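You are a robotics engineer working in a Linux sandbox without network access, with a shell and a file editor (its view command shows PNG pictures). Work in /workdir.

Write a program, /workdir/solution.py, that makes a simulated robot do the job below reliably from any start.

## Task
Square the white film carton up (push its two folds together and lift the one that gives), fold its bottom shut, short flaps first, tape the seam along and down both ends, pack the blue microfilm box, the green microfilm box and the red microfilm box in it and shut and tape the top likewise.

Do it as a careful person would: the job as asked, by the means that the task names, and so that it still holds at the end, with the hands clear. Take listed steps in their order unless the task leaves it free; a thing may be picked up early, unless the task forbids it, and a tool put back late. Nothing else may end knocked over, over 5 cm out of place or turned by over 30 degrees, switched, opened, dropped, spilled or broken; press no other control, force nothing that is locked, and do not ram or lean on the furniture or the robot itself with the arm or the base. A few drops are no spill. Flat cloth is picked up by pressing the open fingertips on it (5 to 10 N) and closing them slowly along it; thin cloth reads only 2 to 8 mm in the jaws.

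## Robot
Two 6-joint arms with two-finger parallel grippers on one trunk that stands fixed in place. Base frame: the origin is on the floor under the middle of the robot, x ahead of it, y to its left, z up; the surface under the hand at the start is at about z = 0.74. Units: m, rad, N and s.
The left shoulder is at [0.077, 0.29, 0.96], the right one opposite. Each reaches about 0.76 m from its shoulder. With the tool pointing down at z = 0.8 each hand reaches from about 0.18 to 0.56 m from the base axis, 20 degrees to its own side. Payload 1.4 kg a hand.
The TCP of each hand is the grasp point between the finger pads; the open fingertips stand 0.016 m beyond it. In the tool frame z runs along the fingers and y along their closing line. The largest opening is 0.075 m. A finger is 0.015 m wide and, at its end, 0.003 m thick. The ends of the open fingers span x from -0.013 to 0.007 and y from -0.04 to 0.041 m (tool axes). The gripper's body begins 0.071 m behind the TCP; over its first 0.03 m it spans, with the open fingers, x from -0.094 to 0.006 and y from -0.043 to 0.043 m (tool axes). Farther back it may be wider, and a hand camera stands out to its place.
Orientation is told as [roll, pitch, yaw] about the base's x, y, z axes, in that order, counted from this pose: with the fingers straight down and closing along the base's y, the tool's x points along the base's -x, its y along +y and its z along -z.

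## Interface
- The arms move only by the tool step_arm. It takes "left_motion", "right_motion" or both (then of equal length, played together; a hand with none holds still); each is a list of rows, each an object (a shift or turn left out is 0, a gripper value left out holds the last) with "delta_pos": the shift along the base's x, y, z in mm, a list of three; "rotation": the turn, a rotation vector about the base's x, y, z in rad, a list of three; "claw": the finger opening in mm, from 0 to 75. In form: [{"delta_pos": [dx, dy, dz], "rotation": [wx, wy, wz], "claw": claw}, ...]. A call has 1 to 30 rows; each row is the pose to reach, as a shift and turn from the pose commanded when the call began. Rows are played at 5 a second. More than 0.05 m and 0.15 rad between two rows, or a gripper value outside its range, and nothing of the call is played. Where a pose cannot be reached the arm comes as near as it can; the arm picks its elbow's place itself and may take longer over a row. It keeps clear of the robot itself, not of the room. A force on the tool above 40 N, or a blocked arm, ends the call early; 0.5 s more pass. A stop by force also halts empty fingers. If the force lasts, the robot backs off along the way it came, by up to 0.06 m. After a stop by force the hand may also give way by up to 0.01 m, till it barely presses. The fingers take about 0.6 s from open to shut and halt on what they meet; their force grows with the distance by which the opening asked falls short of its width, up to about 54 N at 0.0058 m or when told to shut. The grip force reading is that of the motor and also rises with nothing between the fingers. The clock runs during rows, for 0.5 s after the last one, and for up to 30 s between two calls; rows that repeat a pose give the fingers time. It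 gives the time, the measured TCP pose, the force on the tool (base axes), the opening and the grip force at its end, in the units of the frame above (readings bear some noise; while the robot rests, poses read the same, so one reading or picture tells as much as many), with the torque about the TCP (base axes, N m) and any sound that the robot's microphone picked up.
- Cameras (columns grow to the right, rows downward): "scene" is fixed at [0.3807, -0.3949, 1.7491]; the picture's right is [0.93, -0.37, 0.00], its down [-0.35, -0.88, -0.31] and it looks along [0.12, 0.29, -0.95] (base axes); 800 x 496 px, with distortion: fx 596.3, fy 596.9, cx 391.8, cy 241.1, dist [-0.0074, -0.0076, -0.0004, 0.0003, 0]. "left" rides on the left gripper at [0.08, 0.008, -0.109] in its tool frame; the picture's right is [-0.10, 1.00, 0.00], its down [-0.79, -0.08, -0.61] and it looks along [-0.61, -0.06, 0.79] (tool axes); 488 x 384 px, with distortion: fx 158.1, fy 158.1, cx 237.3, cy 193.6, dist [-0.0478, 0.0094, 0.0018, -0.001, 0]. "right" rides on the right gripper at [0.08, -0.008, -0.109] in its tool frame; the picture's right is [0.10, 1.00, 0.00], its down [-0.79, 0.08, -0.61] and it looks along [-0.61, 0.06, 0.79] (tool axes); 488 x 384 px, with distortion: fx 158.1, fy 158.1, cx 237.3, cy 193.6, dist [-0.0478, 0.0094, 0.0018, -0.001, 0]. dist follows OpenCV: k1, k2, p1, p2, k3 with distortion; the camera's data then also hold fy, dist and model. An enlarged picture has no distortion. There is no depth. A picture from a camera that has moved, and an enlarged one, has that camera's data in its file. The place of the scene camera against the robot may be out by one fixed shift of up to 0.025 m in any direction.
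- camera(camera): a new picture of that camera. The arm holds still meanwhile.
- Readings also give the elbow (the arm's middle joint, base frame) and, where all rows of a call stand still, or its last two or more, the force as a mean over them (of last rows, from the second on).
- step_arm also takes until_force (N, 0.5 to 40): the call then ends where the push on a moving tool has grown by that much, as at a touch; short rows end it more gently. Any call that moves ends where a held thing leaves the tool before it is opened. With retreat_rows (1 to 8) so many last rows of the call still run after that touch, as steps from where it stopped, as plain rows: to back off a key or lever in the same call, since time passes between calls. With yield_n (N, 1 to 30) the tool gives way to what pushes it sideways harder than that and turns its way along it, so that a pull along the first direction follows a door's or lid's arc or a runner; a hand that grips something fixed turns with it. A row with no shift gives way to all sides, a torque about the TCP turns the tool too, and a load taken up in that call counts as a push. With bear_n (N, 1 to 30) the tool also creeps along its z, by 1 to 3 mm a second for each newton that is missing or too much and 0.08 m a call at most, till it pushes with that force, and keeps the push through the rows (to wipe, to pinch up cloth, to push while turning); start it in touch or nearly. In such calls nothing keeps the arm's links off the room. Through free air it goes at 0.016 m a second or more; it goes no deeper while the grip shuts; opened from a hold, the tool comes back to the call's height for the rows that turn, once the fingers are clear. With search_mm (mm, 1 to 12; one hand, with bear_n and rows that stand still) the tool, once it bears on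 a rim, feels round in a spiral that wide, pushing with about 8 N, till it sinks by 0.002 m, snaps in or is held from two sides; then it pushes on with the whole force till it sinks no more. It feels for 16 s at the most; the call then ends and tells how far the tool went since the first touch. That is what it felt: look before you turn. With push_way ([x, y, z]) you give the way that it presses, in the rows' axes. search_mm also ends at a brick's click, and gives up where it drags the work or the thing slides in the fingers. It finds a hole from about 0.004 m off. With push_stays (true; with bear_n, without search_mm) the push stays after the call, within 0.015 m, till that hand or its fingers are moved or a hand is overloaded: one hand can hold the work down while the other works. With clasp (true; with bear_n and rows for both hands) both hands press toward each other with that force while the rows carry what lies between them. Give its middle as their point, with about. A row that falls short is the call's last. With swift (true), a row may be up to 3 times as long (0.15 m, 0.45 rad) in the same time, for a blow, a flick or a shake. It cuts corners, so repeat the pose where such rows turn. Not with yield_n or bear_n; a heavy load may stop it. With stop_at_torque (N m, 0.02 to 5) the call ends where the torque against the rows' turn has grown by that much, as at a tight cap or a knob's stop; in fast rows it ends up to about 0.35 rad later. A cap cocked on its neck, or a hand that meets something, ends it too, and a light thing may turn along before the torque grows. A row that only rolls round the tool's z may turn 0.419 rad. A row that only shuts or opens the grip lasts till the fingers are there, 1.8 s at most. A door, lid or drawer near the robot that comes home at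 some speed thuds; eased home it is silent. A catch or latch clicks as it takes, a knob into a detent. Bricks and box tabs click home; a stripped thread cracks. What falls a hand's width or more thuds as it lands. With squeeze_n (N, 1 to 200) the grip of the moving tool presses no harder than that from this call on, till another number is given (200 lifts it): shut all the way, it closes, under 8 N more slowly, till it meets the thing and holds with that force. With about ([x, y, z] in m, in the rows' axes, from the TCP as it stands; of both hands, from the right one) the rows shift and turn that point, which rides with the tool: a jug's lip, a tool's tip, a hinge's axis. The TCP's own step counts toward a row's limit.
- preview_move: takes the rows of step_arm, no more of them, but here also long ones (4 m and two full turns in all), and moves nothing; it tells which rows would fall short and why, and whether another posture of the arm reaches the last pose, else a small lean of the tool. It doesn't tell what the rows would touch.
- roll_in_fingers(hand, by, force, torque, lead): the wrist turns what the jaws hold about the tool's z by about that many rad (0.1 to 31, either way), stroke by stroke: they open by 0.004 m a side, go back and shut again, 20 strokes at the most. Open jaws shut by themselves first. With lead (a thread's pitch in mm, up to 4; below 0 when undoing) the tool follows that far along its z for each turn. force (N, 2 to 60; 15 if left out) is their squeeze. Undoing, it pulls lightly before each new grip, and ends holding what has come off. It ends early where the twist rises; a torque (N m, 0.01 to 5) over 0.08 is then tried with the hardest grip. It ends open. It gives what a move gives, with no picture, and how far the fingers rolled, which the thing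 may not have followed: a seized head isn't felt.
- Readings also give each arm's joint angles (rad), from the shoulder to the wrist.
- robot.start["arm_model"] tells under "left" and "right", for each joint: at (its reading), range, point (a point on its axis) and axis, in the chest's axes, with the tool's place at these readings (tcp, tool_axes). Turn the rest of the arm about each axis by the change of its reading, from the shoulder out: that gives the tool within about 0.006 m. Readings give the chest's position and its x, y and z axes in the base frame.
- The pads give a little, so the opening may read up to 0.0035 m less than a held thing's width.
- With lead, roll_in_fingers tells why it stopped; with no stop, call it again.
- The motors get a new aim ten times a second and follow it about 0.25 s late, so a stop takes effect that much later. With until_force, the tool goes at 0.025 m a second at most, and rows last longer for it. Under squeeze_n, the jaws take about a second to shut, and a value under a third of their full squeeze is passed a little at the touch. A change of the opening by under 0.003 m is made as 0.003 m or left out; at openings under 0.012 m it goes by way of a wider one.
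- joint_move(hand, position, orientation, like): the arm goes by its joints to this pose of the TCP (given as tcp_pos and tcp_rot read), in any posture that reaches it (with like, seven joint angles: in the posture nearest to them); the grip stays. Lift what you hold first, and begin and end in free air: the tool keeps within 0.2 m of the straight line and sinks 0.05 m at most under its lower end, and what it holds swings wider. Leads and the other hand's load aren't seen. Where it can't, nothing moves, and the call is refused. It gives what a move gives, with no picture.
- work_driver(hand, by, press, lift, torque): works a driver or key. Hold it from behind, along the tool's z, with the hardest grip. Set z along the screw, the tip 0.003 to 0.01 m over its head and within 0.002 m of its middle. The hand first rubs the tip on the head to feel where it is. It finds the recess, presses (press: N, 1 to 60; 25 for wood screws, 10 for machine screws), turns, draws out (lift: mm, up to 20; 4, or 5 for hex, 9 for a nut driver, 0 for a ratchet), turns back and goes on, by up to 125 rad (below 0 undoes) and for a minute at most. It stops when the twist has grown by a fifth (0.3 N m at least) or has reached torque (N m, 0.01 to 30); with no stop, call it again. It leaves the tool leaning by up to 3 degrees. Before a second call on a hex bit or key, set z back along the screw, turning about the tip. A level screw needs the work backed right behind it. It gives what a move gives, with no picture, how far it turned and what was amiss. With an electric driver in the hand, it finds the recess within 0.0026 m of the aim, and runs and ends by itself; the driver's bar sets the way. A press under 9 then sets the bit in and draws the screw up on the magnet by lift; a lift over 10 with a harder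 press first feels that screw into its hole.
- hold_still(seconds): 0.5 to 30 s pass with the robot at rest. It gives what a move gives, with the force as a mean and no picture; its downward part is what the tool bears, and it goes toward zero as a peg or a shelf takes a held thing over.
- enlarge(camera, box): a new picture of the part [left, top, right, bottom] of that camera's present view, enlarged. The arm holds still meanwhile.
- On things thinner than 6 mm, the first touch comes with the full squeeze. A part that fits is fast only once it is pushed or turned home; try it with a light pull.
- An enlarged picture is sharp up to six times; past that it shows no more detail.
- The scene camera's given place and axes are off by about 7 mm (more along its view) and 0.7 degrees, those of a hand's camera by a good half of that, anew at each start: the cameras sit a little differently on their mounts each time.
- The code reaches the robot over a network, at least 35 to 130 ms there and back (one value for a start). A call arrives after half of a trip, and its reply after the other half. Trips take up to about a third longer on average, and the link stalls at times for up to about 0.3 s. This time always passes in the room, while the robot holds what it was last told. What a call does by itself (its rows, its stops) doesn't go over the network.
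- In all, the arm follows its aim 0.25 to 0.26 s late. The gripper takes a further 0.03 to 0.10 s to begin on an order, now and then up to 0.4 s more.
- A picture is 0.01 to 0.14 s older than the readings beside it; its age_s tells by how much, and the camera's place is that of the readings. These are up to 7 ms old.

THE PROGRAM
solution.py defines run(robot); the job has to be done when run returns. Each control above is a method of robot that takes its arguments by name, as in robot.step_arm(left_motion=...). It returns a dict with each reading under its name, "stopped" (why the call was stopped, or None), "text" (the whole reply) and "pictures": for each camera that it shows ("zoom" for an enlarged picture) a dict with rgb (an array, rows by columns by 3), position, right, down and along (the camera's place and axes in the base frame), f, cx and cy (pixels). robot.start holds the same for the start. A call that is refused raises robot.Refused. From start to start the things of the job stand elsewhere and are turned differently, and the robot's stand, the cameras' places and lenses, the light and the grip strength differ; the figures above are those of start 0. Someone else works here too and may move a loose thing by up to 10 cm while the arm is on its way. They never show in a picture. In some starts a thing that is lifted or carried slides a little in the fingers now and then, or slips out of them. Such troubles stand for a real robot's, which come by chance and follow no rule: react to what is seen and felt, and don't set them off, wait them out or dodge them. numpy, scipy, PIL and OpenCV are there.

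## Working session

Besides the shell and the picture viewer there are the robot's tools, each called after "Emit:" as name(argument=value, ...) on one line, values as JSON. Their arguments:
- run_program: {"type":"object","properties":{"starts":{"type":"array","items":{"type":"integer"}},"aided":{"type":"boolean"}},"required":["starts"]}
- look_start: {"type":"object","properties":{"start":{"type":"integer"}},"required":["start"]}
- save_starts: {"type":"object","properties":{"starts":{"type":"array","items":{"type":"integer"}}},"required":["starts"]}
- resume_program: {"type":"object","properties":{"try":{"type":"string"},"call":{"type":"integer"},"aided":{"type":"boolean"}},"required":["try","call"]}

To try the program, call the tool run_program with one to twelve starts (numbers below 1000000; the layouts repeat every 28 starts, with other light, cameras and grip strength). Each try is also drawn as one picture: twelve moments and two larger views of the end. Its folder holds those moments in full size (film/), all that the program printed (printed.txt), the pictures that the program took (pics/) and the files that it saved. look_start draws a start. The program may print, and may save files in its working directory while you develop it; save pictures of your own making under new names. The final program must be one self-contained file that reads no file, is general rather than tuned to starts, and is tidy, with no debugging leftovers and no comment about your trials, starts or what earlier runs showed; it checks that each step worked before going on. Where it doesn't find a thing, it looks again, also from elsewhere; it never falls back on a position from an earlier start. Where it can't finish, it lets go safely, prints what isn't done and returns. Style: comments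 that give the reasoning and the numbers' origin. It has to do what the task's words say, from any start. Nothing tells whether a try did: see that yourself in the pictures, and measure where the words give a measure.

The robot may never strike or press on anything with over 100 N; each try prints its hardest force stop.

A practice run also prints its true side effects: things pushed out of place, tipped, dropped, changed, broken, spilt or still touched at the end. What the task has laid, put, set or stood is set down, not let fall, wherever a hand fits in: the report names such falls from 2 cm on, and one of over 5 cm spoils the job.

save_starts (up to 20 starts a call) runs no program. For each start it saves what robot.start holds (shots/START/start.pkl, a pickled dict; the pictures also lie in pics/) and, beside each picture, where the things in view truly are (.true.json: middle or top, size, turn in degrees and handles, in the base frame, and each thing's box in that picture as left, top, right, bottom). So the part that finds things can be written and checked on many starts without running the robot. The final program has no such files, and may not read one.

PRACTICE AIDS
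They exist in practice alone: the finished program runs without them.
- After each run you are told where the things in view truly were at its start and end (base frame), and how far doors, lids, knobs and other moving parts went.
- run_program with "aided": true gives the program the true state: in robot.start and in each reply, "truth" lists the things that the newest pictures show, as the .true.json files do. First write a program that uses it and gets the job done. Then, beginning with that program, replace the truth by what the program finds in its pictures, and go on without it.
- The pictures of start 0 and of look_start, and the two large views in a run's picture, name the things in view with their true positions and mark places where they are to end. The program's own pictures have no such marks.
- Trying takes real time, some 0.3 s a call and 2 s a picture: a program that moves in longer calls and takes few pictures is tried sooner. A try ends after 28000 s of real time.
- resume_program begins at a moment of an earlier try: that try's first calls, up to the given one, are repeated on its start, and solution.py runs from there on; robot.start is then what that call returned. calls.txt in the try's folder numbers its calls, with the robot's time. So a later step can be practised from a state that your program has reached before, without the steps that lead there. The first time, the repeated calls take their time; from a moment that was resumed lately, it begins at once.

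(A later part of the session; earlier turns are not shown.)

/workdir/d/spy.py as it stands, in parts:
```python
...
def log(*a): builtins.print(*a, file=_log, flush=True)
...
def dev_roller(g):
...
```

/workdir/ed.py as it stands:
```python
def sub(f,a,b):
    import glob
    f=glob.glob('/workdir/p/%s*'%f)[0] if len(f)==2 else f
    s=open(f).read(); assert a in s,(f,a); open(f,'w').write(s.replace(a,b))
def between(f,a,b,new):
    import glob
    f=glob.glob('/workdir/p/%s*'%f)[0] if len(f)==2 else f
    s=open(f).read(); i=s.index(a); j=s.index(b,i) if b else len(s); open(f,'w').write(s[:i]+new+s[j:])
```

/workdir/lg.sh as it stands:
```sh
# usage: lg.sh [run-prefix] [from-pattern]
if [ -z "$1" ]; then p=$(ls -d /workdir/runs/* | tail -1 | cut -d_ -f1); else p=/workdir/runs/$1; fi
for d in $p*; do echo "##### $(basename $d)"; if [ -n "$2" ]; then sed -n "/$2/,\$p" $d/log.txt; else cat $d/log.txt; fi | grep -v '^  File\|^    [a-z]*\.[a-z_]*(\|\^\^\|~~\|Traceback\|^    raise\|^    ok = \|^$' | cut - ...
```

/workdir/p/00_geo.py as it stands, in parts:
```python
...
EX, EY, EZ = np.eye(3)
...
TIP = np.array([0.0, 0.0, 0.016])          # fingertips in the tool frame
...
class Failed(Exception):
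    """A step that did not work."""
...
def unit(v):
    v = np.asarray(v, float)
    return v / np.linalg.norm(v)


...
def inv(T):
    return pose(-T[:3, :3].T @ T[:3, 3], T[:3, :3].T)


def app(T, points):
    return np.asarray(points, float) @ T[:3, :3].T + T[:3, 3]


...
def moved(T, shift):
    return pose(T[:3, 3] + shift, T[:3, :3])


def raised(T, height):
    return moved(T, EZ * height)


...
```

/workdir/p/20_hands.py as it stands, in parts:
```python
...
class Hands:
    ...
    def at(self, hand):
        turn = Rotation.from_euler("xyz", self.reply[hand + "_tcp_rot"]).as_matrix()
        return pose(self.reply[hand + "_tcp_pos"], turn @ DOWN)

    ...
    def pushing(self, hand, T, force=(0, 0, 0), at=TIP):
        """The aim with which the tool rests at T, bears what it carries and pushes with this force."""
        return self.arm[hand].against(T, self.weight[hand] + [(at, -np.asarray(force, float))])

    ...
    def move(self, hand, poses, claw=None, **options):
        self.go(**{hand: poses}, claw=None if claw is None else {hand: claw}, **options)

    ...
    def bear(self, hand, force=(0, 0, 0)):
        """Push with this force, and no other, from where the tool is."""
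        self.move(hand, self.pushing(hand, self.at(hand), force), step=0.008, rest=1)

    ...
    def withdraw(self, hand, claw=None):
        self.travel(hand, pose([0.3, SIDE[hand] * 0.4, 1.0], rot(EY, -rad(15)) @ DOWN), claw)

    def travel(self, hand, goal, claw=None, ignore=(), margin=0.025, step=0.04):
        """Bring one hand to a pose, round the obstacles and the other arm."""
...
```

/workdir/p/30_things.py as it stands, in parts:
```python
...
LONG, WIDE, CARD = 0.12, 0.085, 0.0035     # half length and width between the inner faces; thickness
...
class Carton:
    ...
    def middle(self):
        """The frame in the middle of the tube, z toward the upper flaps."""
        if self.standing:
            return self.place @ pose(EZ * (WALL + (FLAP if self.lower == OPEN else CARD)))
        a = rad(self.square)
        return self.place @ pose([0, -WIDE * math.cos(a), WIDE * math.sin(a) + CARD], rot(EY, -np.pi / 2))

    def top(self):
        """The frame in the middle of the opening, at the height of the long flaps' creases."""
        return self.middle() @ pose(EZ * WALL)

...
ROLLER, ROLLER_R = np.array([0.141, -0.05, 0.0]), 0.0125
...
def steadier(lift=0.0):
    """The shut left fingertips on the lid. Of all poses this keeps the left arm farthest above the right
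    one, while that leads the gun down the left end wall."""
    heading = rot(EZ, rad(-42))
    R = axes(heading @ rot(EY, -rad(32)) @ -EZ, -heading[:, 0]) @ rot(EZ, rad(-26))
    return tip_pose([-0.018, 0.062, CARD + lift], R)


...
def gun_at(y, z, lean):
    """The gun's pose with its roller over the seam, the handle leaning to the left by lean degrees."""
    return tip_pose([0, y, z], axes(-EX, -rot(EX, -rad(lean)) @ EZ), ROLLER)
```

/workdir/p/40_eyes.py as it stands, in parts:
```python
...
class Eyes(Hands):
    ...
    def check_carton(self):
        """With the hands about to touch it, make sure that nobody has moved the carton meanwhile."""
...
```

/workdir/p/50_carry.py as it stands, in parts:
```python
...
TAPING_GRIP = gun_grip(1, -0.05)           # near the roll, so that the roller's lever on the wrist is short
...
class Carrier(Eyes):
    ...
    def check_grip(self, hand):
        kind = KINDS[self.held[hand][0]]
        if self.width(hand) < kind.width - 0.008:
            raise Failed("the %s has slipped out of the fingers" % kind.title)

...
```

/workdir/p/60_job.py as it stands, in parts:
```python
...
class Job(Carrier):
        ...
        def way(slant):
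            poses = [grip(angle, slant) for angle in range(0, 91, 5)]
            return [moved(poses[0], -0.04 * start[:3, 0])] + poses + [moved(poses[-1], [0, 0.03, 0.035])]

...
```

View /workdir/v/a.jpg

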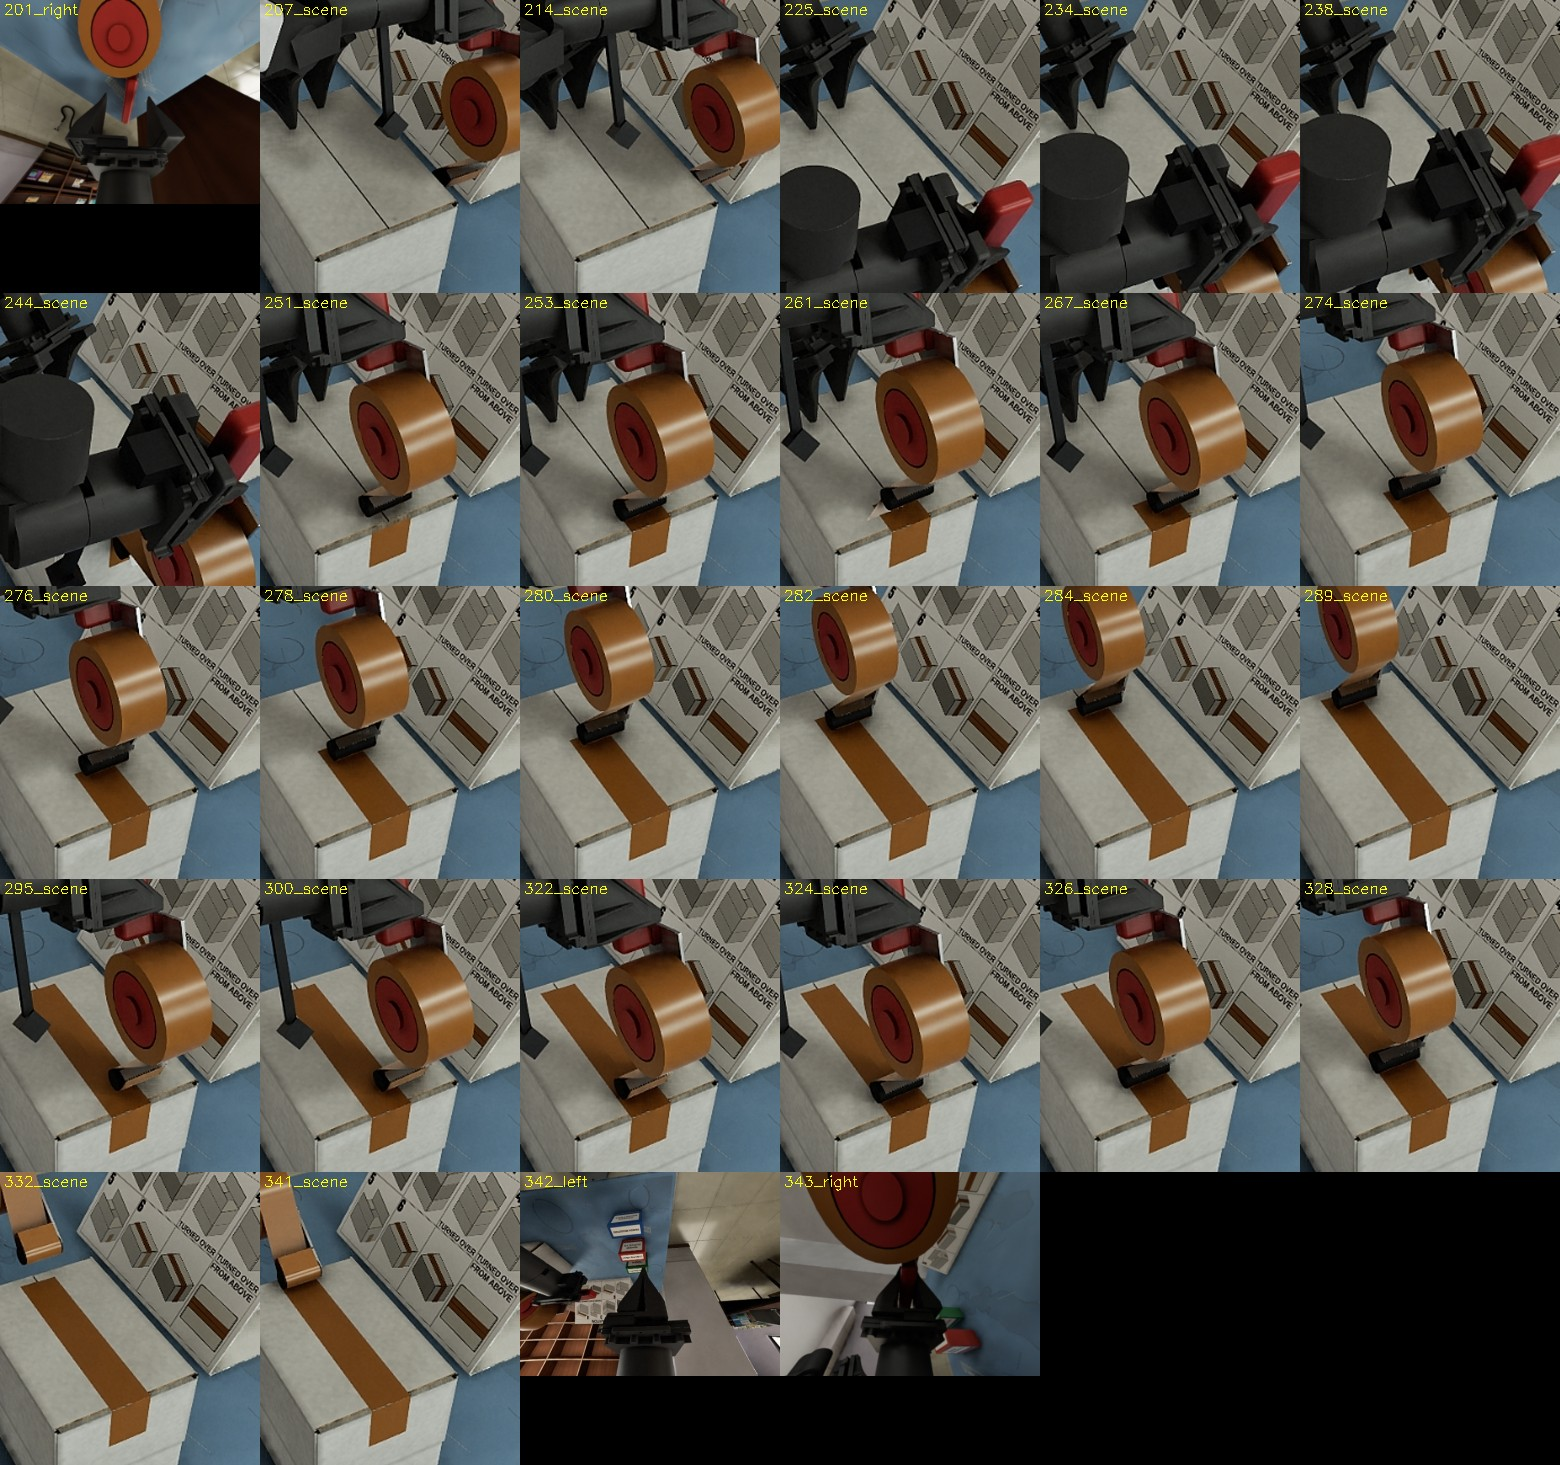

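```bash
cd /workdir && cat > p/55_tape.py <<'E'


# ---------------------------------------------------------------- taping

ROLLER_FORCE = 6                           # N; the tape takes from about 3 N on
IN_HAND = app(inv(TAPING_GRIP), ROLLER)
# The tape is heard to come off the roll once every 20 mm: that makes 3 times for a tail and 12 for the seam.
TAIL, SEAM = 3, 12


class Taper:
    """Leads the gun's roller over the shut carton. Points are y, z and the gun's lean, in the frame of the
    carton's top; `out` is the normal of a face. At the end of its long lever the roller is up to 20 mm
    from where it is read, so the faces are felt for, and the way along them is counted by ear."""

    def __init__(self, hands, top):
        self.hands, self.top = hands, top
        self.offset = np.array([0.004, 0, 0.006])      # where the roller is read, less where it truly is

    def tool(self, point, shift=0.0):
        return self.top @ moved(gun_at(*point), self.offset + shift) @ TAPING_GRIP

    def aim(self, point, out=EZ, lift=0.0, force=0.0):
        return self.hands.pushing("right", self.tool(point, out * lift), -force * self.top[:3, :3] @ out, IN_HAND)

    def height(self, point, out):
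        """How far the roller stands off the face, as that is thought to lie."""
        return np.dot(out, app(inv(self.top) @ self.hands.at("right"), IN_HAND) - self.offset - (0, *point[:2]))

    def lead(self, *aims):
        self.hands.move("right", list(aims), step=0.005, turn=0.05, rest=1)
        self.hands.check_grip("right")
        log("      roller", (1e3 * (app(inv(self.top) @ self.hands.at("right"), IN_HAND) - self.offset)).round(), (1e3 * self.offset).round(), self.hands.heard, dev_roller(self) if self.hands.heard else "")  #D

    def feel(self, point, out, aside=np.zeros(3), start=0.016):
        """Come down on a face, at `aside` from the point, till the roller stays behind its aim. In free
        air it trails by 4 mm at most."""
        for lift in np.arange(start, -0.035, -0.005):
            self.lead(self.hands.pushing("right", self.tool(point, aside + out * lift)))
            height = self.height(point, out) - np.dot(out, aside)
            if height > lift + 0.007:
                self.offset += out * height
                log("    felt", dev_roller(self))  #D
                return
        raise Failed("the roller does not meet the carton")

    def press(self, point, out):
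        """Roll on to a point. False if the roller has gone over an edge."""
        self.lead(self.aim(point, out, 0, ROLLER_FORCE))
        if self.height(point, out) < -0.006 and abs(point[0]) > 0.08 and point[1] > -0.025:
            return False
        self.offset += out * self.height(point, out)
        return True

    def lay(self, points, out, count):
        """Roll through the points, less than 20 mm apart, till the tape has been heard so often. Returns
        the point reached."""
        k = last = spare = 0
        onward = unit([0, *np.subtract(points[1], points[0])[:2]])
        shifts = [0.012, -0.024, 0.034, -0.044]
        while k < len(points) and count > 0:
            if not self.press(points[k], out):
                if k > 1 or not shifts:
                    break
                # It has slipped off backward, so it is set down again a little farther on.
                self.lead(self.aim(points[0], out, 0.012))
                self.offset += 0.007 * onward
                self.lead(self.aim(points[0], out, 0.012), self.aim(points[0], out))
                k, shifts = 0, shifts[:-1]
                continue
            if "rip" in self.hands.heard:
                last, count = k, count - 1
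            if math.dist(points[k][:2], points[last][:2]) > 0.038:
                # The tape only takes within 13 mm of the seam: go back, and try to one side, then the other.
                if not shifts:
                    break
                self.lead(self.aim(points[k], out), self.aim(points[k], out, 0.012))
                self.offset[0] += shifts.pop(0)
                self.lead(self.aim(points[last], out, 0.012), self.aim(points[last], out))
                k, count, spare = last - 1, count + (last > 0), spare + (last > 0)       # it may be heard twice there
            k += 1
        if count > spare:
            raise Failed("the tape has not taken all along")
        return points[min(k, len(points)) - 1]
E
python3 - <<'E'
import sys; sys.path.insert(0,'/workdir')
from ed import *
between('60','        wall, lid, side = LONG','        # Tipped back','''        wall, lid, side = LONG + CARD + ROLLER_R, CARD + ROLLER_R, WIDE + CARD + 0.027
        # The lid tells the height, and the far wall the seam; the side of the gun's head is 27 mm from its middle.
        above, beside = (-0.06, lid, 15), (-0.06, -0.012, 15)
        self.travel("right", gun.tool(above, [0.05, 0, 0.035]), margin=0.02, step=0.03)
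        self.check_carton()
        gun.feel(above, EZ, 0.05 * EX)
        gun.lead(*[gun.aim(point, EX, x) for point, x in (((-0.06, lid + 0.016, 15), 0.05),
                                                         ((-0.06, lid + 0.016, 15), side + 0.026), (beside, side + 0.026))])
        gun.feel(beside, EX, side * EX)
        gun.lead(gun.aim(beside, EX, side + 0.025))
        points = [(-wall, z, -20) for z in np.arange(-0.062, 0.012, 0.006)]
        self.travel("right", gun.tool(points[0], -0.04 * EY), margin=0.02, step=0.03)
        gun.feel(points[0], -EY)
        end = gun.lay(points, -EY, TAIL)
        # The flaps' cut edges would catch the roller, so it is lifted round the corners.
        points = [(y, lid, 15) for y in np.arange(-0.106, -0.05, 0.006)]
        gun.lead(gun.aim(end, -EY, 0.004), gun.aim((-wall - 0.004, lid + 0.01, -10)), gun.aim(points[0], EZ, 0.012),
                 gun.aim(points[0]))
        end = gun.lay(points, EZ, 2)
        # The tape now holds the flaps, and the left hand gets out of the way.
        self.bear("left")
        self.move("left", raised(self.aim["left"], 0.04), step=0.01)
        self.withdraw("left", 0.0)
        ys = [*np.arange(end[0] + 0.01, 0.07, 0.01), *np.arange(0.075, 0.14, 0.005)]
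        end = gun.lay([(y, lid, np.interp(y, [-0.03, 0.07], [15, 80])) for y in ys], EZ, SEAM - 2)
        gun.offset[1] += end[0] - (LONG - 0.016)
        # The carton would slide away from the roller on its end wall, so the left hand comes back on the lid.
        self.travel("left", top @ steadier(0.025), margin=0.015)
        self.move("left", [top @ steadier(), self.pushing("left", top @ steadier(), -10 * EZ)], step=0.006, rest=1)
        log("    steadier", app(inv(top) @ self.at("left"), TIP))  #D
        self.bear("left", -14 * EZ)
        points = [(wall, z, 95) for z in np.arange(-0.006, -0.076, -0.008)]
        gun.lead(gun.aim((LONG - 0.016, lid + 0.012, 85)), gun.aim((wall + 0.016, lid + 0.008, 90)), gun.aim(points[0], EY, 0.016))
        gun.feel(points[0], EY, start=0.01)
        gun.lay(points, EY, TAIL)
''')
E
RES="079 8" OPT="{'true':1,'until':9}" python3 mk.py
```

```text
resume 079_start3 call 160 taping the bottom 419.3 419.3
```

Emit:
resume_program(try="079_start3", call=160, aided=true)

```text
start 3: the program ran to its end; ended at 588 s after 123 calls; force stops 0; side effects: film carton front bottom is still touched; film tape gun is still touched; picture: runs/082_start3/film.png
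truly, at the start (base frame, m): white film carton middle [0.366, -0.088, 0.742], turned -58.0 degrees; blue microfilm box middle [0.314, 0.274, 0.789], turned -16.0 degrees; white film carton inside top [0.322, -0.115, 0.828], turned -58.0 degrees; green microfilm box middle [0.409, 0.144, 0.789], turned -93.0 degrees; red microfilm box middle [0.557, 0.227, 0.789], turned 4.0 degrees; white film carton left bottom flap middle [0.265, -0.11, 0.749], turned to 0.0 degrees (shut 90.0, open 0.0); white film carton left wall middle [0.347, -0.058, 0.749], turned to 2.0 degrees (shut 90.0, open 0.0); white film carton front bottom flap middle [0.281, -0.142, 0.742], turned to 0.0 degrees (shut 90.0, open 0.0); white film carton left top flap middle [0.429, -0.006, 0.749], turned to 0.0 degrees (shut 90.0, open 0.0); white film carton front top flap middle [0.452, -0.033, 0.742], turned to 0.0 degrees (shut 90.0, open 0.0); white film carton back bottom flap middle [0.372, -0.285, 0.752], turned to 0.0 degrees (shut 90.0, open 0.0); white film carton back wall middle [0.457, -0.231, 0.752], turned to 178.0 degrees (shut 90.0, open 0.0); white film carton right bottom flap middle [0.394, -0.313, 0.745], turned to -0.0 degrees (shut 90.0, open 0.0); white film carton back top flap middle [0.543, -0.177, 0.752], turned to 0.0 degrees (shut 90.0, open 0.0)
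truly, at the end (base frame, m): white film carton middle [0.346, -0.173, 0.884], turned -90.0 degrees; blue microfilm box middle [0.301, 0.35, 0.789], turned -90.0 degrees; white film carton inside top [0.432, -0.173, 0.936], turned -90.0 degrees; green microfilm box middle [0.48, 0.351, 0.789], turned -90.0 degrees; red microfilm box middle [0.401, 0.347, 0.789], turned 90.0 degrees; white film carton left bottom flap middle [0.432, -0.094, 0.938], turned to 90.0 degrees (shut 90.0, open 0.0); white film carton front bottom flap middle [0.389, -0.173, 0.942], turned to 90.3 degrees (shut 90.0, open 0.0); red tape gun middle [0.426, 0.112, 0.895], turned -85.0 degrees; white film carton back bottom flap middle [0.476, -0.174, 0.942], turned to 90.2 degrees (shut 90.0, open 0.0); white film carton left wall middle [0.432, -0.051, 0.884], turned to 89.6 degrees (shut 90.0, open 0.0); white film carton right bottom flap middle [0.433, -0.252, 0.938], turned to 90.0 degrees (shut 90.0, open 0.0); white film carton back wall middle [0.519, -0.173, 0.884], turned to 90.4 degrees (shut 90.0, open 0.0); white film carton left top flap middle [0.432, -0.051, 0.787], turned to 0.0 degrees (shut 90.0, open 0.0); white film carton front top flap middle [0.346, -0.173, 0.783], turned to 0.2 degrees (shut 90.0, open 0.0); white film carton right wall middle [0.433, -0.295, 0.884], turned to 89.6 degrees (shut 90.0, open 0.0); white film carton right top flap middle [0.433, -0.295, 0.787], turned to -0.0 degrees (shut 90.0, open 0.0)
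truly, parts that move: white film carton left bottom flap turns from 90 (shut) to 0 (open) degrees: 0 at the start, 0 to 90 on the way, 90 at the end; white film carton left wall turns from 90 (shut) to 0 (open) degrees: 2 at the start, 2 to 89.6 on the way, 89.6 at the end; white film carton front bottom flap turns from 90 (shut) to 0 (open) degrees: 0 at the start, 0 to 90.3 on the way, 90.3 at the end; white film carton left top flap turns from 90 (shut) to 0 (open) degrees: 0 at the start, 0 to 0 on the way, 0 at the end; white film carton front top flap turns from 90 (shut) to 0 (open) degrees: 0 at the start, 0 to 0.8 on the way, 0.2 at the end; white film carton back bottom flap turns from 90 (shut) to 0 (open) degrees: 0 at the start, 0 to 90.3 on the way, 90.2 at the end; white film carton back wall turns from 90 (shut) to 0 (open) degrees: 178 at the start, 90.4 to 178 on the way, 90.4 at the end; white film carton right bottom flap turns from 90 (shut) to 0 (open) degrees: -0 at the start, -0 to 90 on the way, 90 at the end
FAIL 8 taping the bottom <run_path>.Failed: the tape has not taken all along
```

```bash
cd /workdir && sh lg.sh | grep -v heard | cut -c1-200 | grep -v '\]  $'
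```

```text
##### 082_start3
== 8 taping the bottom t=419 cpu=0
    take gun [ 0.36  -0.66   0.611] [ 0.361 -0.671  0.615]
    width 0.0218
    check 0.0 0.0 0
    felt TRUE [ 45. -76.  16.] carton [8. 8.] 1
    felt TRUE [113. -79.  -8.] carton [8. 8.] 1
    felt TRUE [   4. -136.  -70.] carton [8. 8.] 1
      roller [  -2. -136.  -48.] [-2. 15.  8.] rip TRUE [   1. -138.  -57.] carton [8. 8.] 1
      roller [  -1. -136.  -23.] [-2. 16.  8.] rip TRUE [   1. -138.  -33.] carton [8. 8.] 1
      roller [  -1. -136.   -6.] [-2. 16.  8.] rip TRUE [   1. -137.  -15.] carton [8. 8.] 1
      roller [   1. -105.   16.] [-2. 16.  8.] rip TRUE [   1. -109.   16.] carton [8. 8.] 1
      roller [  1. -88.  16.] [-2. 16.  8.] rip TRUE [ -1. -94.  16.] carton [8. 8.] 1
      roller [  0. -67.  16.] [-2. 16.  7.] rip TRUE [ -2. -75.  16.] carton [8. 8.] 1
      roller [  0. -47.  15.] [-2. 16.  7.] rip TRUE [ -1. -58.  16.] carton [8. 8.] 1
      roller [ -1. -28.  13.] [-2. 16.  7.] rip TRUE [ -1. -38.  15.] carton [8. 8.] 1
      roller [-3. -8. 13.] [-2. 16.  2.] rip TRUE [ -3. -18.  15.] carton [8. 8.] 1
      roller [-1. 14. 13.] [-2. 16. -4.] rip TRUE [ 0.  5. 14.] carton [8. 8.] 1
      roller [-1. 36. 14.] [-2. 16. -9.] rip TRUE [ 0. 30. 16.] carton [8. 8.] 1
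      roller [-1. 46. 14.] [ -2.  16. -10.] rip TRUE [ 0. 42. 15.] carton [8. 8.] 1
      roller [-0. 68. 15.] [ -2.  16. -14.] rip TRUE [ 3. 68. 13.] carton [8. 8.] 1
      roller [ 0. 83. 16.] [ -2.  16. -16.] rip TRUE [ 4. 83. 15.] carton [8. 8.] 1
      roller [  1. 102.  16.] [ -2.  16. -15.] rip TRUE [  5. 103.  15.] carton [8. 8.] 1
    steadier [-0.019  0.062  0.005]
      roller [  2. 127.  -8.] [ -2.  17. -15.] rip TRUE [  6. 137. -12.] carton [8. 8.] 1
    felt TRUE [ 15. 137. -11.] carton [8. 7.] 1
      roller [  3. 135. -16.] [ -2.   5. -15.] rip TRUE [  5. 137. -18.] carton [9. 6.] -0
      roller [  2. 136. -40.] [ -2.   3. -15.] rip TRUE [  3. 136. -43.] carton [9. 5.] -0
<run_path>.Failed: the tape has not taken all along
    C [0.346, -0.173, 0.884] yaw -90.0 tilt 90 bab=90 frb=90 leb=90 lew=90 rib=90 | b [0.301, 0.35, 0.789] -90 | r [0.401, 0.347, 0.789] 90 | G [0.426, 0.112, 0.895] -85 TILT 88 | g [0.48, 0.351, 0.78
```

```bash
cd /workdir && python3 - <<'E'
import sys; sys.path.insert(0,'/workdir')
from ed import *
sub('55','''less where it truly is
''','''less where it truly is
        self.rips = 0
''')
sub('55','''        self.hands.check_grip("right")
''','''        self.hands.check_grip("right")
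        self.rips += "rip" in self.hands.heard
''')
between('55','    def lay(',None,'''    def lay(self, points, out, total):
        """Roll through the points, less than 20 mm apart, till the tape has been heard so often in all.
        Returns the point reached."""
        k = last = spare = 0
        shifts = [0.012, -0.024, 0.034, -0.044]
        while k < len(points) and self.rips < total + spare:
            before = self.rips
            if not self.press(points[k], out):
                if k > 1 or not shifts:
                    break
                # It has slipped off backward, so it is set down again a little farther on.
                self.lead(self.aim(points[0], out, 0.012))
                self.offset += 0.007 * unit([0, *np.subtract(points[1], points[0])[:2]])
                self.lead(self.aim(points[0], out, 0.012), self.aim(points[0], out))
                k, shifts = -1, shifts[:-1]
            elif self.rips > before:
                last = k
            elif math.dist(points[k][:2], points[last][:2]) > 0.038:
                if not shifts:
                    break
                # The tape only takes within 13 mm of the seam: go back, and try to one side, then the other.
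                self.lead(self.aim(points[k], out), self.aim(points[k], out, 0.012))
                self.offset[0] += shifts.pop(0)
                self.lead(self.aim(points[last], out, 0.012), self.aim(points[last], out))
                k, spare = last - 1, spare + (last > 0)        # there it may be heard a second time
            k += 1
        if self.rips < total:
            raise Failed("the tape has not taken all along")
        self.rips = total
        return points[min(max(k, 1), len(points)) - 1]
''')
sub('60','gun.lay(points, EZ, 2)','gun.lay(points, EZ, TAIL + 2)')
sub('60','EZ, SEAM - 2)','EZ, TAIL + SEAM)')
sub('60','gun.lay(points, EY, TAIL)','gun.lay(points, EY, 2 * TAIL + SEAM)')
sub('60','''        gun.offset[1] += end[0] - (LONG - 0.016)
''','''        gun.offset[1] += end[0] - (LONG - 0.01)
''')
sub('60','gun.aim((LONG - 0.016, lid + 0.012, 85))','gun.aim((LONG - 0.01, lid + 0.012, 85))')
E
RES="079 8" OPT="{'until':10}" python3 mk.py
```

```text
resume 079_start3 call 160 taping the bottom 419.3 419.3
```

Emit:
resume_program(try="079_start3", call=160, aided=true)

```text
start 3: the program ran to its end; ended at 665 s after 125 calls; force stops 0; side effects: none; picture: runs/083_start3/film.png
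truly, at the start (base frame, m): white film carton middle [0.366, -0.088, 0.742], turned -58.0 degrees; blue microfilm box middle [0.314, 0.274, 0.789], turned -16.0 degrees; white film carton inside top [0.322, -0.115, 0.828], turned -58.0 degrees; green microfilm box middle [0.409, 0.144, 0.789], turned -93.0 degrees; red microfilm box middle [0.557, 0.227, 0.789], turned 4.0 degrees; white film carton left bottom flap middle [0.265, -0.11, 0.749], turned to 0.0 degrees (shut 90.0, open 0.0); white film carton left wall middle [0.347, -0.058, 0.749], turned to 2.0 degrees (shut 90.0, open 0.0); white film carton front bottom flap middle [0.281, -0.142, 0.742], turned to 0.0 degrees (shut 90.0, open 0.0); white film carton left top flap middle [0.429, -0.006, 0.749], turned to 0.0 degrees (shut 90.0, open 0.0); white film carton front top flap middle [0.452, -0.033, 0.742], turned to 0.0 degrees (shut 90.0, open 0.0); white film carton back bottom flap middle [0.372, -0.285, 0.752], turned to 0.0 degrees (shut 90.0, open 0.0); white film carton back wall middle [0.457, -0.231, 0.752], turned to 178.0 degrees (shut 90.0, open 0.0); white film carton right bottom flap middle [0.394, -0.313, 0.745], turned to -0.0 degrees (shut 90.0, open 0.0); white film carton back top flap middle [0.543, -0.177, 0.752], turned to 0.0 degrees (shut 90.0, open 0.0)
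truly, at the end (base frame, m): white film carton middle [0.516, 0.003, 0.915], turned -84.0 degrees; blue microfilm box middle [0.301, 0.35, 0.789], turned -90.0 degrees; white film carton inside top [0.568, 0.009, 0.829], turned -84.0 degrees; green microfilm box middle [0.48, 0.351, 0.789], turned -90.0 degrees; red microfilm box middle [0.401, 0.347, 0.789], turned 90.0 degrees; white film carton left wall middle [0.503, 0.124, 0.828], turned to 89.6 degrees (shut 90.0, open 0.0); white film carton left bottom flap middle [0.561, 0.087, 0.829], turned to 89.9 degrees (shut 90.0, open 0.0); white film carton left top flap middle [0.406, 0.113, 0.828], turned to 0.0 degrees (shut 90.0, open 0.0); white film carton front bottom flap middle [0.574, 0.01, 0.872], turned to 90.2 degrees (shut 90.0, open 0.0); white film carton front top flap middle [0.416, -0.008, 0.915], turned to 0.7 degrees (shut 90.0, open 0.0); white film carton back bottom flap middle [0.574, 0.009, 0.785], turned to 90.1 degrees (shut 90.0, open 0.0); white film carton back wall middle [0.516, 0.002, 0.742], turned to 90.4 degrees (shut 90.0, open 0.0); white film carton back top flap middle [0.416, -0.009, 0.743], turned to 1.3 degrees (shut 90.0, open 0.0); leaflet middle [0.762, 0.055, 0.873], turned -89.0 degrees; white film carton right wall middle [0.53, -0.118, 0.828], turned to 89.6 degrees (shut 90.0, open 0.0); white film carton right top flap middle [0.433, -0.129, 0.829], turned to -0.0 degrees (shut 90.0, open 0.0)
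truly, parts that move: white film carton left bottom flap turns from 90 (shut) to 0 (open) degrees: 0 at the start, 0 to 90 on the way, 89.9 at the end; white film carton left wall turns from 90 (shut) to 0 (open) degrees: 2 at the start, 2 to 89.6 on the way, 89.6 at the end; white film carton front bottom flap turns from 90 (shut) to 0 (open) degrees: 0 at the start, 0 to 90.3 on the way, 90.2 at the end; white film carton left top flap turns from 90 (shut) to 0 (open) degrees: 0 at the start, 0 to 0 on the way, 0 at the end; white film carton front top flap turns from 90 (shut) to 0 (open) degrees: 0 at the start, 0 to 0.8 on the way, 0.7 at the end; white film carton back bottom flap turns from 90 (shut) to 0 (open) degrees: 0 at the start, 0 to 90.3 on the way, 90.1 at the end; white film carton back wall turns from 90 (shut) to 0 (open) degrees: 178 at the start, 90.4 to 178 on the way, 90.4 at the end; white film carton right bottom flap turns from 90 (shut) to 0 (open) degrees: -0 at the start, -0 to 90 on the way, 89.9 at the end
ok t=665
```

```bash
cd /workdir && sh lg.sh | grep -v 'heard: rip$' | cut -c1-250 | grep -v '\]  $' | tail -32
```

```text
      roller [  -2. -136.  -23.] [ 3. 16.  8.] rip 
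      roller [  -2. -136.   -6.] [ 3. 16.  8.] rip 
      roller [   1. -107.   16.] [ 3. 16.  8.] rip 
      roller [  0. -87.  16.] [ 3. 16.  7.] rip 
      roller [  0. -67.  16.] [ 3. 16.  7.] rip 
      roller [  1. -48.  16.] [ 3. 16.  7.] rip 
      roller [ -1. -28.  14.] [ 3. 16.  6.] rip 
      roller [-2. -8. 14.] [ 3. 16.  1.] rip 
      roller [-4. 14. 13.] [ 3. 16. -4.] rip 
      roller [-0. 35. 14.] [ 3. 16. -9.] rip 
      roller [-1. 46. 14.] [  3.  16. -11.] rip 
      roller [-1. 67. 14.] [  3.  16. -14.] rip 
      roller [ 1. 82. 16.] [  3.  16. -15.] rip 
      roller [  1. 103.  16.] [  3.  16. -15.] rip 
    steadier [-0.02   0.061  0.005]
      roller [  8. 131.  -7.] [  3.  11. -15.] rip 
    felt 
      roller [  2. 135. -16.] [  3.   4. -15.] rip 
      roller [  2. 135. -39.] [  3.   1. -15.] rip 
      604.3 heard: snap
    carton [ 0.422 -0.187 -0.028] 90.0 True 0.79 0.0
    C [0.343, -0.178, 0.884] yaw -91.0 tilt 90 bab=90 frb=90 leb=90 lew=90 rib=90 | b [0.301, 0.35, 0.789] -90 | r [0.401, 0.347, 0.789] 90 | G [0.37, -0.653, 0.769] 38 | g [0.48, 0.351, 0.789] -90
== 9 pushing it to the middle t=615 cpu=3
    check 0.0 0.0 0
    carton [ 0.422 -0.002  0.035] 90.0 True 0.64 0.0
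    C [0.341, 0.0, 0.884] yaw -87.0 tilt 90 bab=90 frb=90 leb=90 lew=90 rib=90 | b [0.301, 0.35, 0.789] -90 | r [0.401, 0.347, 0.789] 90 | G [0.37, -0.653, 0.769] 38 | g [0.48, 0.351, 0.789] -90
== 10 laying it on its side t=632 cpu=4
    check 0.004 0.0 38
    span 0.24883116883657233 [-0.001  0.124  0.001] [ 0.002 -0.125  0.   ] [-2.7, 13.1, 1.2] [2.7, -9.0, -1.7]
    span 0.24902512444699898 [-0.001  0.124  0.001] [ 0.002 -0.125  0.   ] [-1.7, 11.7, 1.7] [3.2, -9.1, -2.3]
    carton [ 0.51  -0.004  0.1  ] 90.0 False 0.52 0.0
    C [0.516, 0.003, 0.915] yaw -84.0 tilt 180 bab=90 frb=90 leb=90 lew=90 rib=90 | b [0.301, 0.35, 0.789] -90 | r [0.401, 0.347, 0.789] 90 | G [0.37, -0.653, 0.769] 38 | g [0.48, 0.351, 0.789] -90
```

```bash
cd /workdir && RES="083 11" OPT="{}" python3 mk.py
```

```text
resume 083_start3 call 284 next 665.1 665.1
```

Emit:
resume_program(try="083_start3", call=284, aided=true)

```text
start 3: the program ran to its end; ended at 1180 s after 231 calls; force stops 0; side effects: none; picture: runs/084_start3/film.png
truly, at the start (base frame, m): white film carton middle [0.366, -0.088, 0.742], turned -58.0 degrees; blue microfilm box middle [0.314, 0.274, 0.789], turned -16.0 degrees; white film carton inside top [0.322, -0.115, 0.828], turned -58.0 degrees; green microfilm box middle [0.409, 0.144, 0.789], turned -93.0 degrees; red microfilm box middle [0.557, 0.227, 0.789], turned 4.0 degrees; white film carton left bottom flap middle [0.265, -0.11, 0.749], turned to 0.0 degrees (shut 90.0, open 0.0); white film carton left wall middle [0.347, -0.058, 0.749], turned to 2.0 degrees (shut 90.0, open 0.0); white film carton front bottom flap middle [0.281, -0.142, 0.742], turned to 0.0 degrees (shut 90.0, open 0.0); white film carton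 left top flap middle [0.429, -0.006, 0.749], turned to 0.0 degrees (shut 90.0, open 0.0); white film carton front top flap middle [0.452, -0.033, 0.742], turned to 0.0 degrees (shut 90.0, open 0.0); white film carton back bottom flap middle [0.372, -0.285, 0.752], turned to 0.0 degrees (shut 90.0, open 0.0); white film carton back wall middle [0.457, -0.231, 0.752], turned to 178.0 degrees (shut 90.0, open 0.0); white film carton right bottom flap middle [0.394, -0.313, 0.745], turned to -0.0 degrees (shut 90.0, open 0.0); white film carton back top flap middle [0.543, -0.177, 0.752], turned to 0.0 degrees (shut 90.0, open 0.0)
truly, at the end (base frame, m): white film carton middle [0.519, -0.159, 0.8], turned -87.0 degrees; blue microfilm box middle [0.415, -0.229, 0.796], turned 3.0 degrees; green microfilm box middle [0.412, -0.167, 0.792], turned 3.0 degrees; red microfilm box middle [0.41, -0.108, 0.796], turned -177.0 degrees; white film carton right top flap middle [0.437, -0.243, 0.854], turned to 90.0 degrees (shut 90.0, open 0.0); white film carton right wall middle [0.44, -0.286, 0.8], turned to 89.5 degrees (shut 90.0, open 0.0); white film carton back top flap middle [0.389, -0.168, 0.858], turned to 90.3 degrees (shut 90.0, open 0.0); red tape gun middle [0.441, -0.468, 0.769], turned 20.0 degrees; white film carton back wall middle [0.346, -0.17, 0.8], turned to 90.5 degrees (shut 90.0, open 0.0); white film carton right bottom flap middle [0.437, -0.243, 0.745], turned to 89.7 degrees (shut 90.0, open 0.0); white film carton front top flap middle [0.476, -0.161, 0.858], turned to 90.2 degrees (shut 90.0, open 0.0); white film carton left top flap middle [0.428, -0.086, 0.854], turned to 90.0 degrees (shut 90.0, open 0.0); white film carton front bottom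 flap middle [0.476, -0.161, 0.742], turned to 90.0 degrees (shut 90.0, open 0.0); white film carton left bottom flap middle [0.428, -0.086, 0.745], turned to 89.7 degrees (shut 90.0, open 0.0); white film carton left wall middle [0.426, -0.043, 0.8], turned to 89.5 degrees (shut 90.0, open 0.0)
truly, parts that move: white film carton left bottom flap turns from 90 (shut) to 0 (open) degrees: 0 at the start, 0 to 90 on the way, 89.7 at the end; white film carton left wall turns from 90 (shut) to 0 (open) degrees: 2 at the start, 2 to 89.6 on the way, 89.5 at the end; white film carton front bottom flap turns from 90 (shut) to 0 (open) degrees: 0 at the start, 0 to 90.3 on the way, 90 at the end; white film carton left top flap turns from 90 (shut) to 0 (open) degrees: 0 at the start, -0.9 to 95 on the way, 90 at the end; white film carton front top flap turns from 90 (shut) to 0 (open) degrees: 0 at the start, -11.8 to 90.3 on the way, 90.2 at the end; white film carton back bottom flap turns from 90 (shut) to 0 (open) degrees: 0 at the start, 0 to 90.3 on the way, 90 at the end; white film carton back wall turns from 90 (shut) to 0 (open) degrees: 178 at the start, 90.4 to 178 on the way, 90.5 at the end; white film carton right bottom flap turns from 90 (shut) to 0 (open) degrees: -0 at the start, -0 to 90 on the way, 89.7 at the end
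ok t=1180
```

```bash
cd /workdir && sh lg.sh | grep -v 'heard: rip$' | cut -c1-250 | grep -v '\]  $' | tail -62
```

```text
    check 0.0 0.005 5
    in [0.    0.001 0.   ] [0.0, 1.0, 0.8]
    take red [0.4   0.35  1.571] [0.396 0.343 1.581]
    width 0.0392
    check 0.0 0.005 12
    in [-0.001 -0.    -0.001] [-1.7, 0.0, 5.5]
    C [0.476, 0.09, 0.8] yaw -89.0 tilt 90 bab=90 frb=90 leb=90 lew=90 rib=90 | b [0.368, 0.025, 0.796] 1 | r [0.368, 0.147, 0.796] -180 | G [0.37, -0.653, 0.769] 38 | g [0.367, 0.087, 0.793] 0
== 14 carrying it back t=798 cpu=4
    check 0.001 0.0 5
    flap 0.0028 0.0028
    carton [ 0.426 -0.167  0.037] 90.0 True 0.73 0.0
    C [0.522, -0.155, 0.8] yaw -87.0 tilt 90 bab=90 frb=90 leb=90 lew=90 rib=90 | b [0.417, -0.225, 0.796] 3 | r [0.412, -0.103, 0.796] -177 | G [0.37, -0.653, 0.769] 38 | g [0.414, -0.163, 0.793] 2
== 15 folding the top shut t=829 cpu=4
    check 0.001 0.005 16
    carton [ 0.426 -0.169  0.027] 90.0 True 0.74 0.0
    check 0.001 0.0 6
    carton [ 0.426 -0.169  0.027] 90.0 True 0.79 0.0
    check 0.001 0.01 40
    flap 0.0028
    anchor [ 0.045 -0.06   0.006]
    flap 0.0031
    holder [0.003 0.093 0.002]
    carton [ 0.423 -0.166  0.057] 90.0 True 0.88 0.0
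    holder [0.008 0.092 0.   ]
    C [0.519, -0.151, 0.8] yaw -86.0 tilt 90 bab=90 bat=90 frb=90 frt=90 leb=90 let=90 lew=90 rib=90 rit=90 | b [0.416, -0.222, 0.796] 4 | r [0.408, -0.101, 0.796] -176 | G [0.37, -0.653, 0.769] 38 | g [0.411, -0.16, 0.792] 4
== 16 taping the top t=966 cpu=7
    take gun [ 0.361 -0.67   0.615] [ 0.37  -0.673  0.635]
    width 0.0218
    check 0.001 0.0 15
    felt 
    felt 
    felt 
      roller [  -3. -133.  -63.] [13. 11.  9.] rip 
      1023.8 heard: snap, rip
      roller [  -2. -136.  -46.] [13. 15.  9.] snap, rip 
      roller [  -3. -136.  -28.] [13. 15.  9.] rip 
      roller [  -1. -106.   15.] [13. 15.  9.] rip 
      roller [ -0. -88.  16.] [13. 15.  8.] rip 
      roller [ -1. -67.  16.] [13. 15.  8.] rip 
      roller [ -3. -48.  16.] [13. 15.  7.] rip 
      roller [ -2. -27.  14.] [13. 15.  7.] rip 
      roller [-3.  4. 13.] [13. 15. -1.] rip 
      roller [-1. 16. 13.] [13. 15. -4.] rip 
      roller [-2. 37. 14.] [13. 15. -9.] rip 
      roller [-2. 57. 14.] [ 13.  15. -13.] rip 
      roller [-2. 72. 16.] [ 13.  15. -17.] rip 
      roller [-1. 88. 16.] [ 13.  15. -17.] rip 
      roller [ -1. 107.  16.] [ 13.  15. -17.] rip 
    steadier [-0.02   0.065  0.003]
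      roller [  6. 133.  -8.] [ 13.  15. -17.] rip 
    felt 
      roller [  2. 136. -23.] [ 13.  10. -17.] rip 
      roller [  2. 136. -39.] [ 13.  10. -17.] rip 
      1122.7 heard: snap, rip
      roller [  0. 138. -62.] [ 13.  10. -17.] snap, rip 
      1141.8 heard: snap
    carton [ 0.424 -0.173  0.042] 90.0 True 1.0 0.0
    C [0.519, -0.159, 0.8] yaw -87.0 tilt 90 bab=90 bat=90 frb=90 frt=90 leb=90 let=90 lew=90 rib=90 rit=90 | b [0.415, -0.229, 0.796] 3 | r [0.41, -0.108, 0.796] -177 | G [0.38, -0.653, 0.769] 39 | g [0.412, -0.167, 0.792] 3
== 17 putting the tape gun back t=1158 cpu=9
    take gun [ 0.369 -0.673  0.633] [ 0.387 -0.667  0.59 ]
    width 0.0221
    C [0.519, -0.159, 0.8] yaw -87.0 tilt 90 bab=90 bat=90 frb=90 frt=90 leb=90 let=90 lew=90 rib=90 rit=90 | b [0.415, -0.229, 0.796] 3 | r [0.41, -0.108, 0.796] -177 | G [0.441, -0.468, 0.769] 20 | g [0.412, -0.167, 0.792] 3
```

View /workdir/runs/084_start3/film.png

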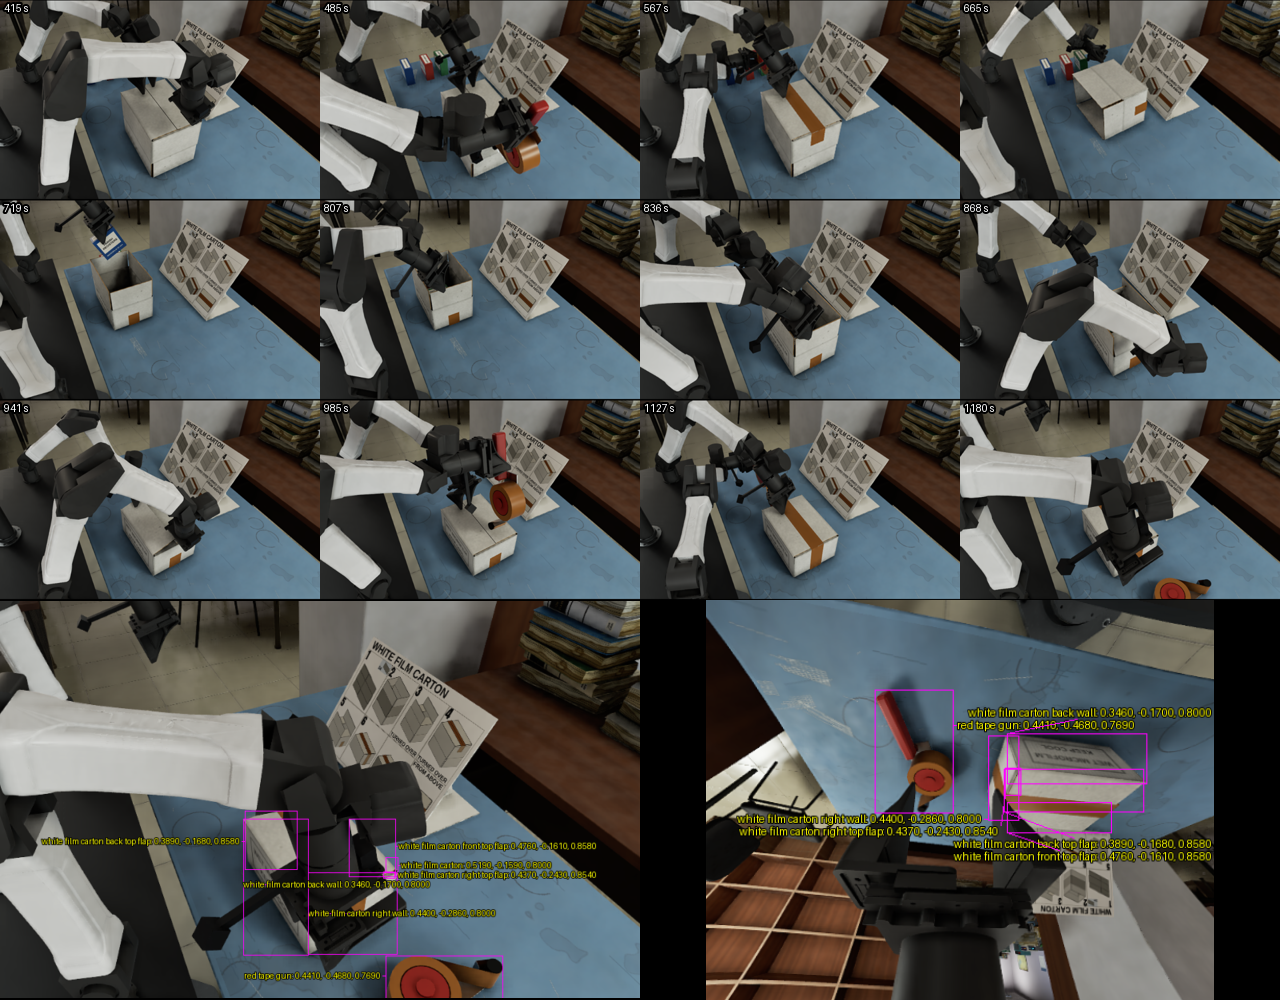

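```bash
cd /workdir && sh lg.sh | grep -v 'heard: rip$' | cut -c1-200 | head -24; sed -n '/== 16/,$p' runs/084*/log.txt | sed -n 18,40p;  sed -n '/steadier/,$p' runs/084*/log.txt | cut -c1-100 | head -24
```

```text
##### 084_start3
== 11 standing it upright t=665 cpu=1
    check 0.0 0.0 0
    flap 0.0039
    carton [0.384 0.085 0.005] 90.0 True 0.66 0.0
    C [0.476, 0.09, 0.8] yaw -89.0 tilt 90 bab=90 frb=90 leb=90 lew=90 rib=90 | b [0.301, 0.35, 0.789] -90 | r [0.401, 0.347, 0.789] 90 | G [0.37, -0.653, 0.769] 38 | g [0.48, 0.351, 0.789] -90
== 12 lining it up t=701 cpu=2
    C [0.476, 0.09, 0.8] yaw -89.0 tilt 90 bab=90 frb=90 leb=90 lew=90 rib=90 | b [0.301, 0.35, 0.789] -90 | r [0.401, 0.347, 0.789] 90 | G [0.37, -0.653, 0.769] 38 | g [0.48, 0.351, 0.789] -90
== 13 packing the boxes t=701 cpu=2
    take blue [0.3   0.35  1.571] [0.296 0.348 1.574]
    width 0.0392
    check 0.0 0.005 10
    in [-0.     0.001 -0.002] [4.6, -2.6, 5.9]
    take green [0.48  0.35  1.571] [0.475 0.347 1.587]
    width 0.0392
    check 0.0 0.005 5
    in [0.    0.001 0.   ] [0.0, 1.0, 0.8]
    take red [0.4   0.35  1.571] [0.396 0.343 1.581]
    width 0.0392
    check 0.0 0.005 12
    in [-0.001 -0.    -0.001] [-1.7, 0.0, 5.5]
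    C [0.476, 0.09, 0.8] yaw -89.0 tilt 90 bab=90 frb=90 leb=90 lew=90 rib=90 | b [0.368, 0.025, 0.796] 1 | r [0.368, 0.147, 0.796] -180 | G [0.37, -0.653, 0.769] 38 | g [0.367, 0.087, 0.793] 0
== 14 carrying it back t=798 cpu=4
    check 0.001 0.0 5
      roller [  -2. -152.  -62.] [13.  0.  9.]  
      roller [  -1. -146.  -63.] [13.  0.  9.]  
      roller [  -2. -141.  -63.] [13.  0.  9.]  
      roller [  -3. -136.  -64.] [13.  0.  9.]  
      roller [  -3. -132.  -64.] [13.  0.  9.]  
      roller [  -1. -128.  -63.] [13.  0.  9.]  
      roller [  -2. -126.  -64.] [13.  0.  9.]  
      roller [   1. -125.  -64.] [13.  0.  9.]  
    felt 
      1020.2 heard: rip
      roller [  -3. -133.  -63.] [13. 11.  9.] rip 
      roller [  -3. -135.  -58.] [13. 14.  9.]  
      roller [  -3. -136.  -53.] [13. 14.  9.]  
      1023.8 heard: snap, rip
      roller [  -2. -136.  -46.] [13. 15.  9.] snap, rip 
      roller [  -2. -136.  -41.] [13. 15.  9.]  
      roller [  -3. -136.  -34.] [13. 15.  9.]  
      1027.3 heard: rip
      roller [  -3. -136.  -28.] [13. 15.  9.] rip 
      roller [  -0. -105.   17.] [13. 15.  9.]  
      1040.0 heard: rip
      roller [  -1. -106.   15.] [13. 15.  9.] rip 
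      roller [  -1. -104.   16.] [13. 15.  9.]  
    steadier [-0.02   0.065  0.003]
      roller [  1. 151.  -8.] [ 13.  15. -17.]  
      roller [ -0. 146.  -8.] [ 13.  15. -17.]  
      roller [  0. 141.  -9.] [ 13.  15. -17.]  
      roller [  0. 135.  -8.] [ 13.  15. -17.]  
      roller [  2. 133.  -9.] [ 13.  15. -17.]  
      1109.3 heard: rip
      roller [  6. 133.  -8.] [ 13.  15. -17.] rip 
      roller [ 12. 133.  -7.] [ 13.  15. -17.]  
    felt 
      roller [  3. 135.  -4.] [ 13.  12. -17.]  
      roller [  3. 136.  -8.] [ 13.  10. -17.]  
      roller [  2. 136. -16.] [ 13.  10. -17.]  
      1115.2 heard: rip
      roller [  2. 136. -23.] [ 13.  10. -17.] rip 
      roller [  2. 136. -31.] [ 13.  10. -17.]  
      1117.5 heard: rip
      roller [  2. 136. -39.] [ 13.  10. -17.] rip 
      1122.7 heard: snap, rip
      roller [  0. 138. -62.] [ 13.  10. -17.] snap, rip 
      roller [  1. 204. -46.] [ 13.  10. -17.]  
      1141.8 heard: snap
    carton [ 0.424 -0.173  0.042] 90.0 True 1.0 0.0
    C [0.519, -0.159, 0.8] yaw -87.0 tilt 90 bab=90 bat=90 frb=90 frt=90 leb=90 let=90 lew=90 rib=90
```

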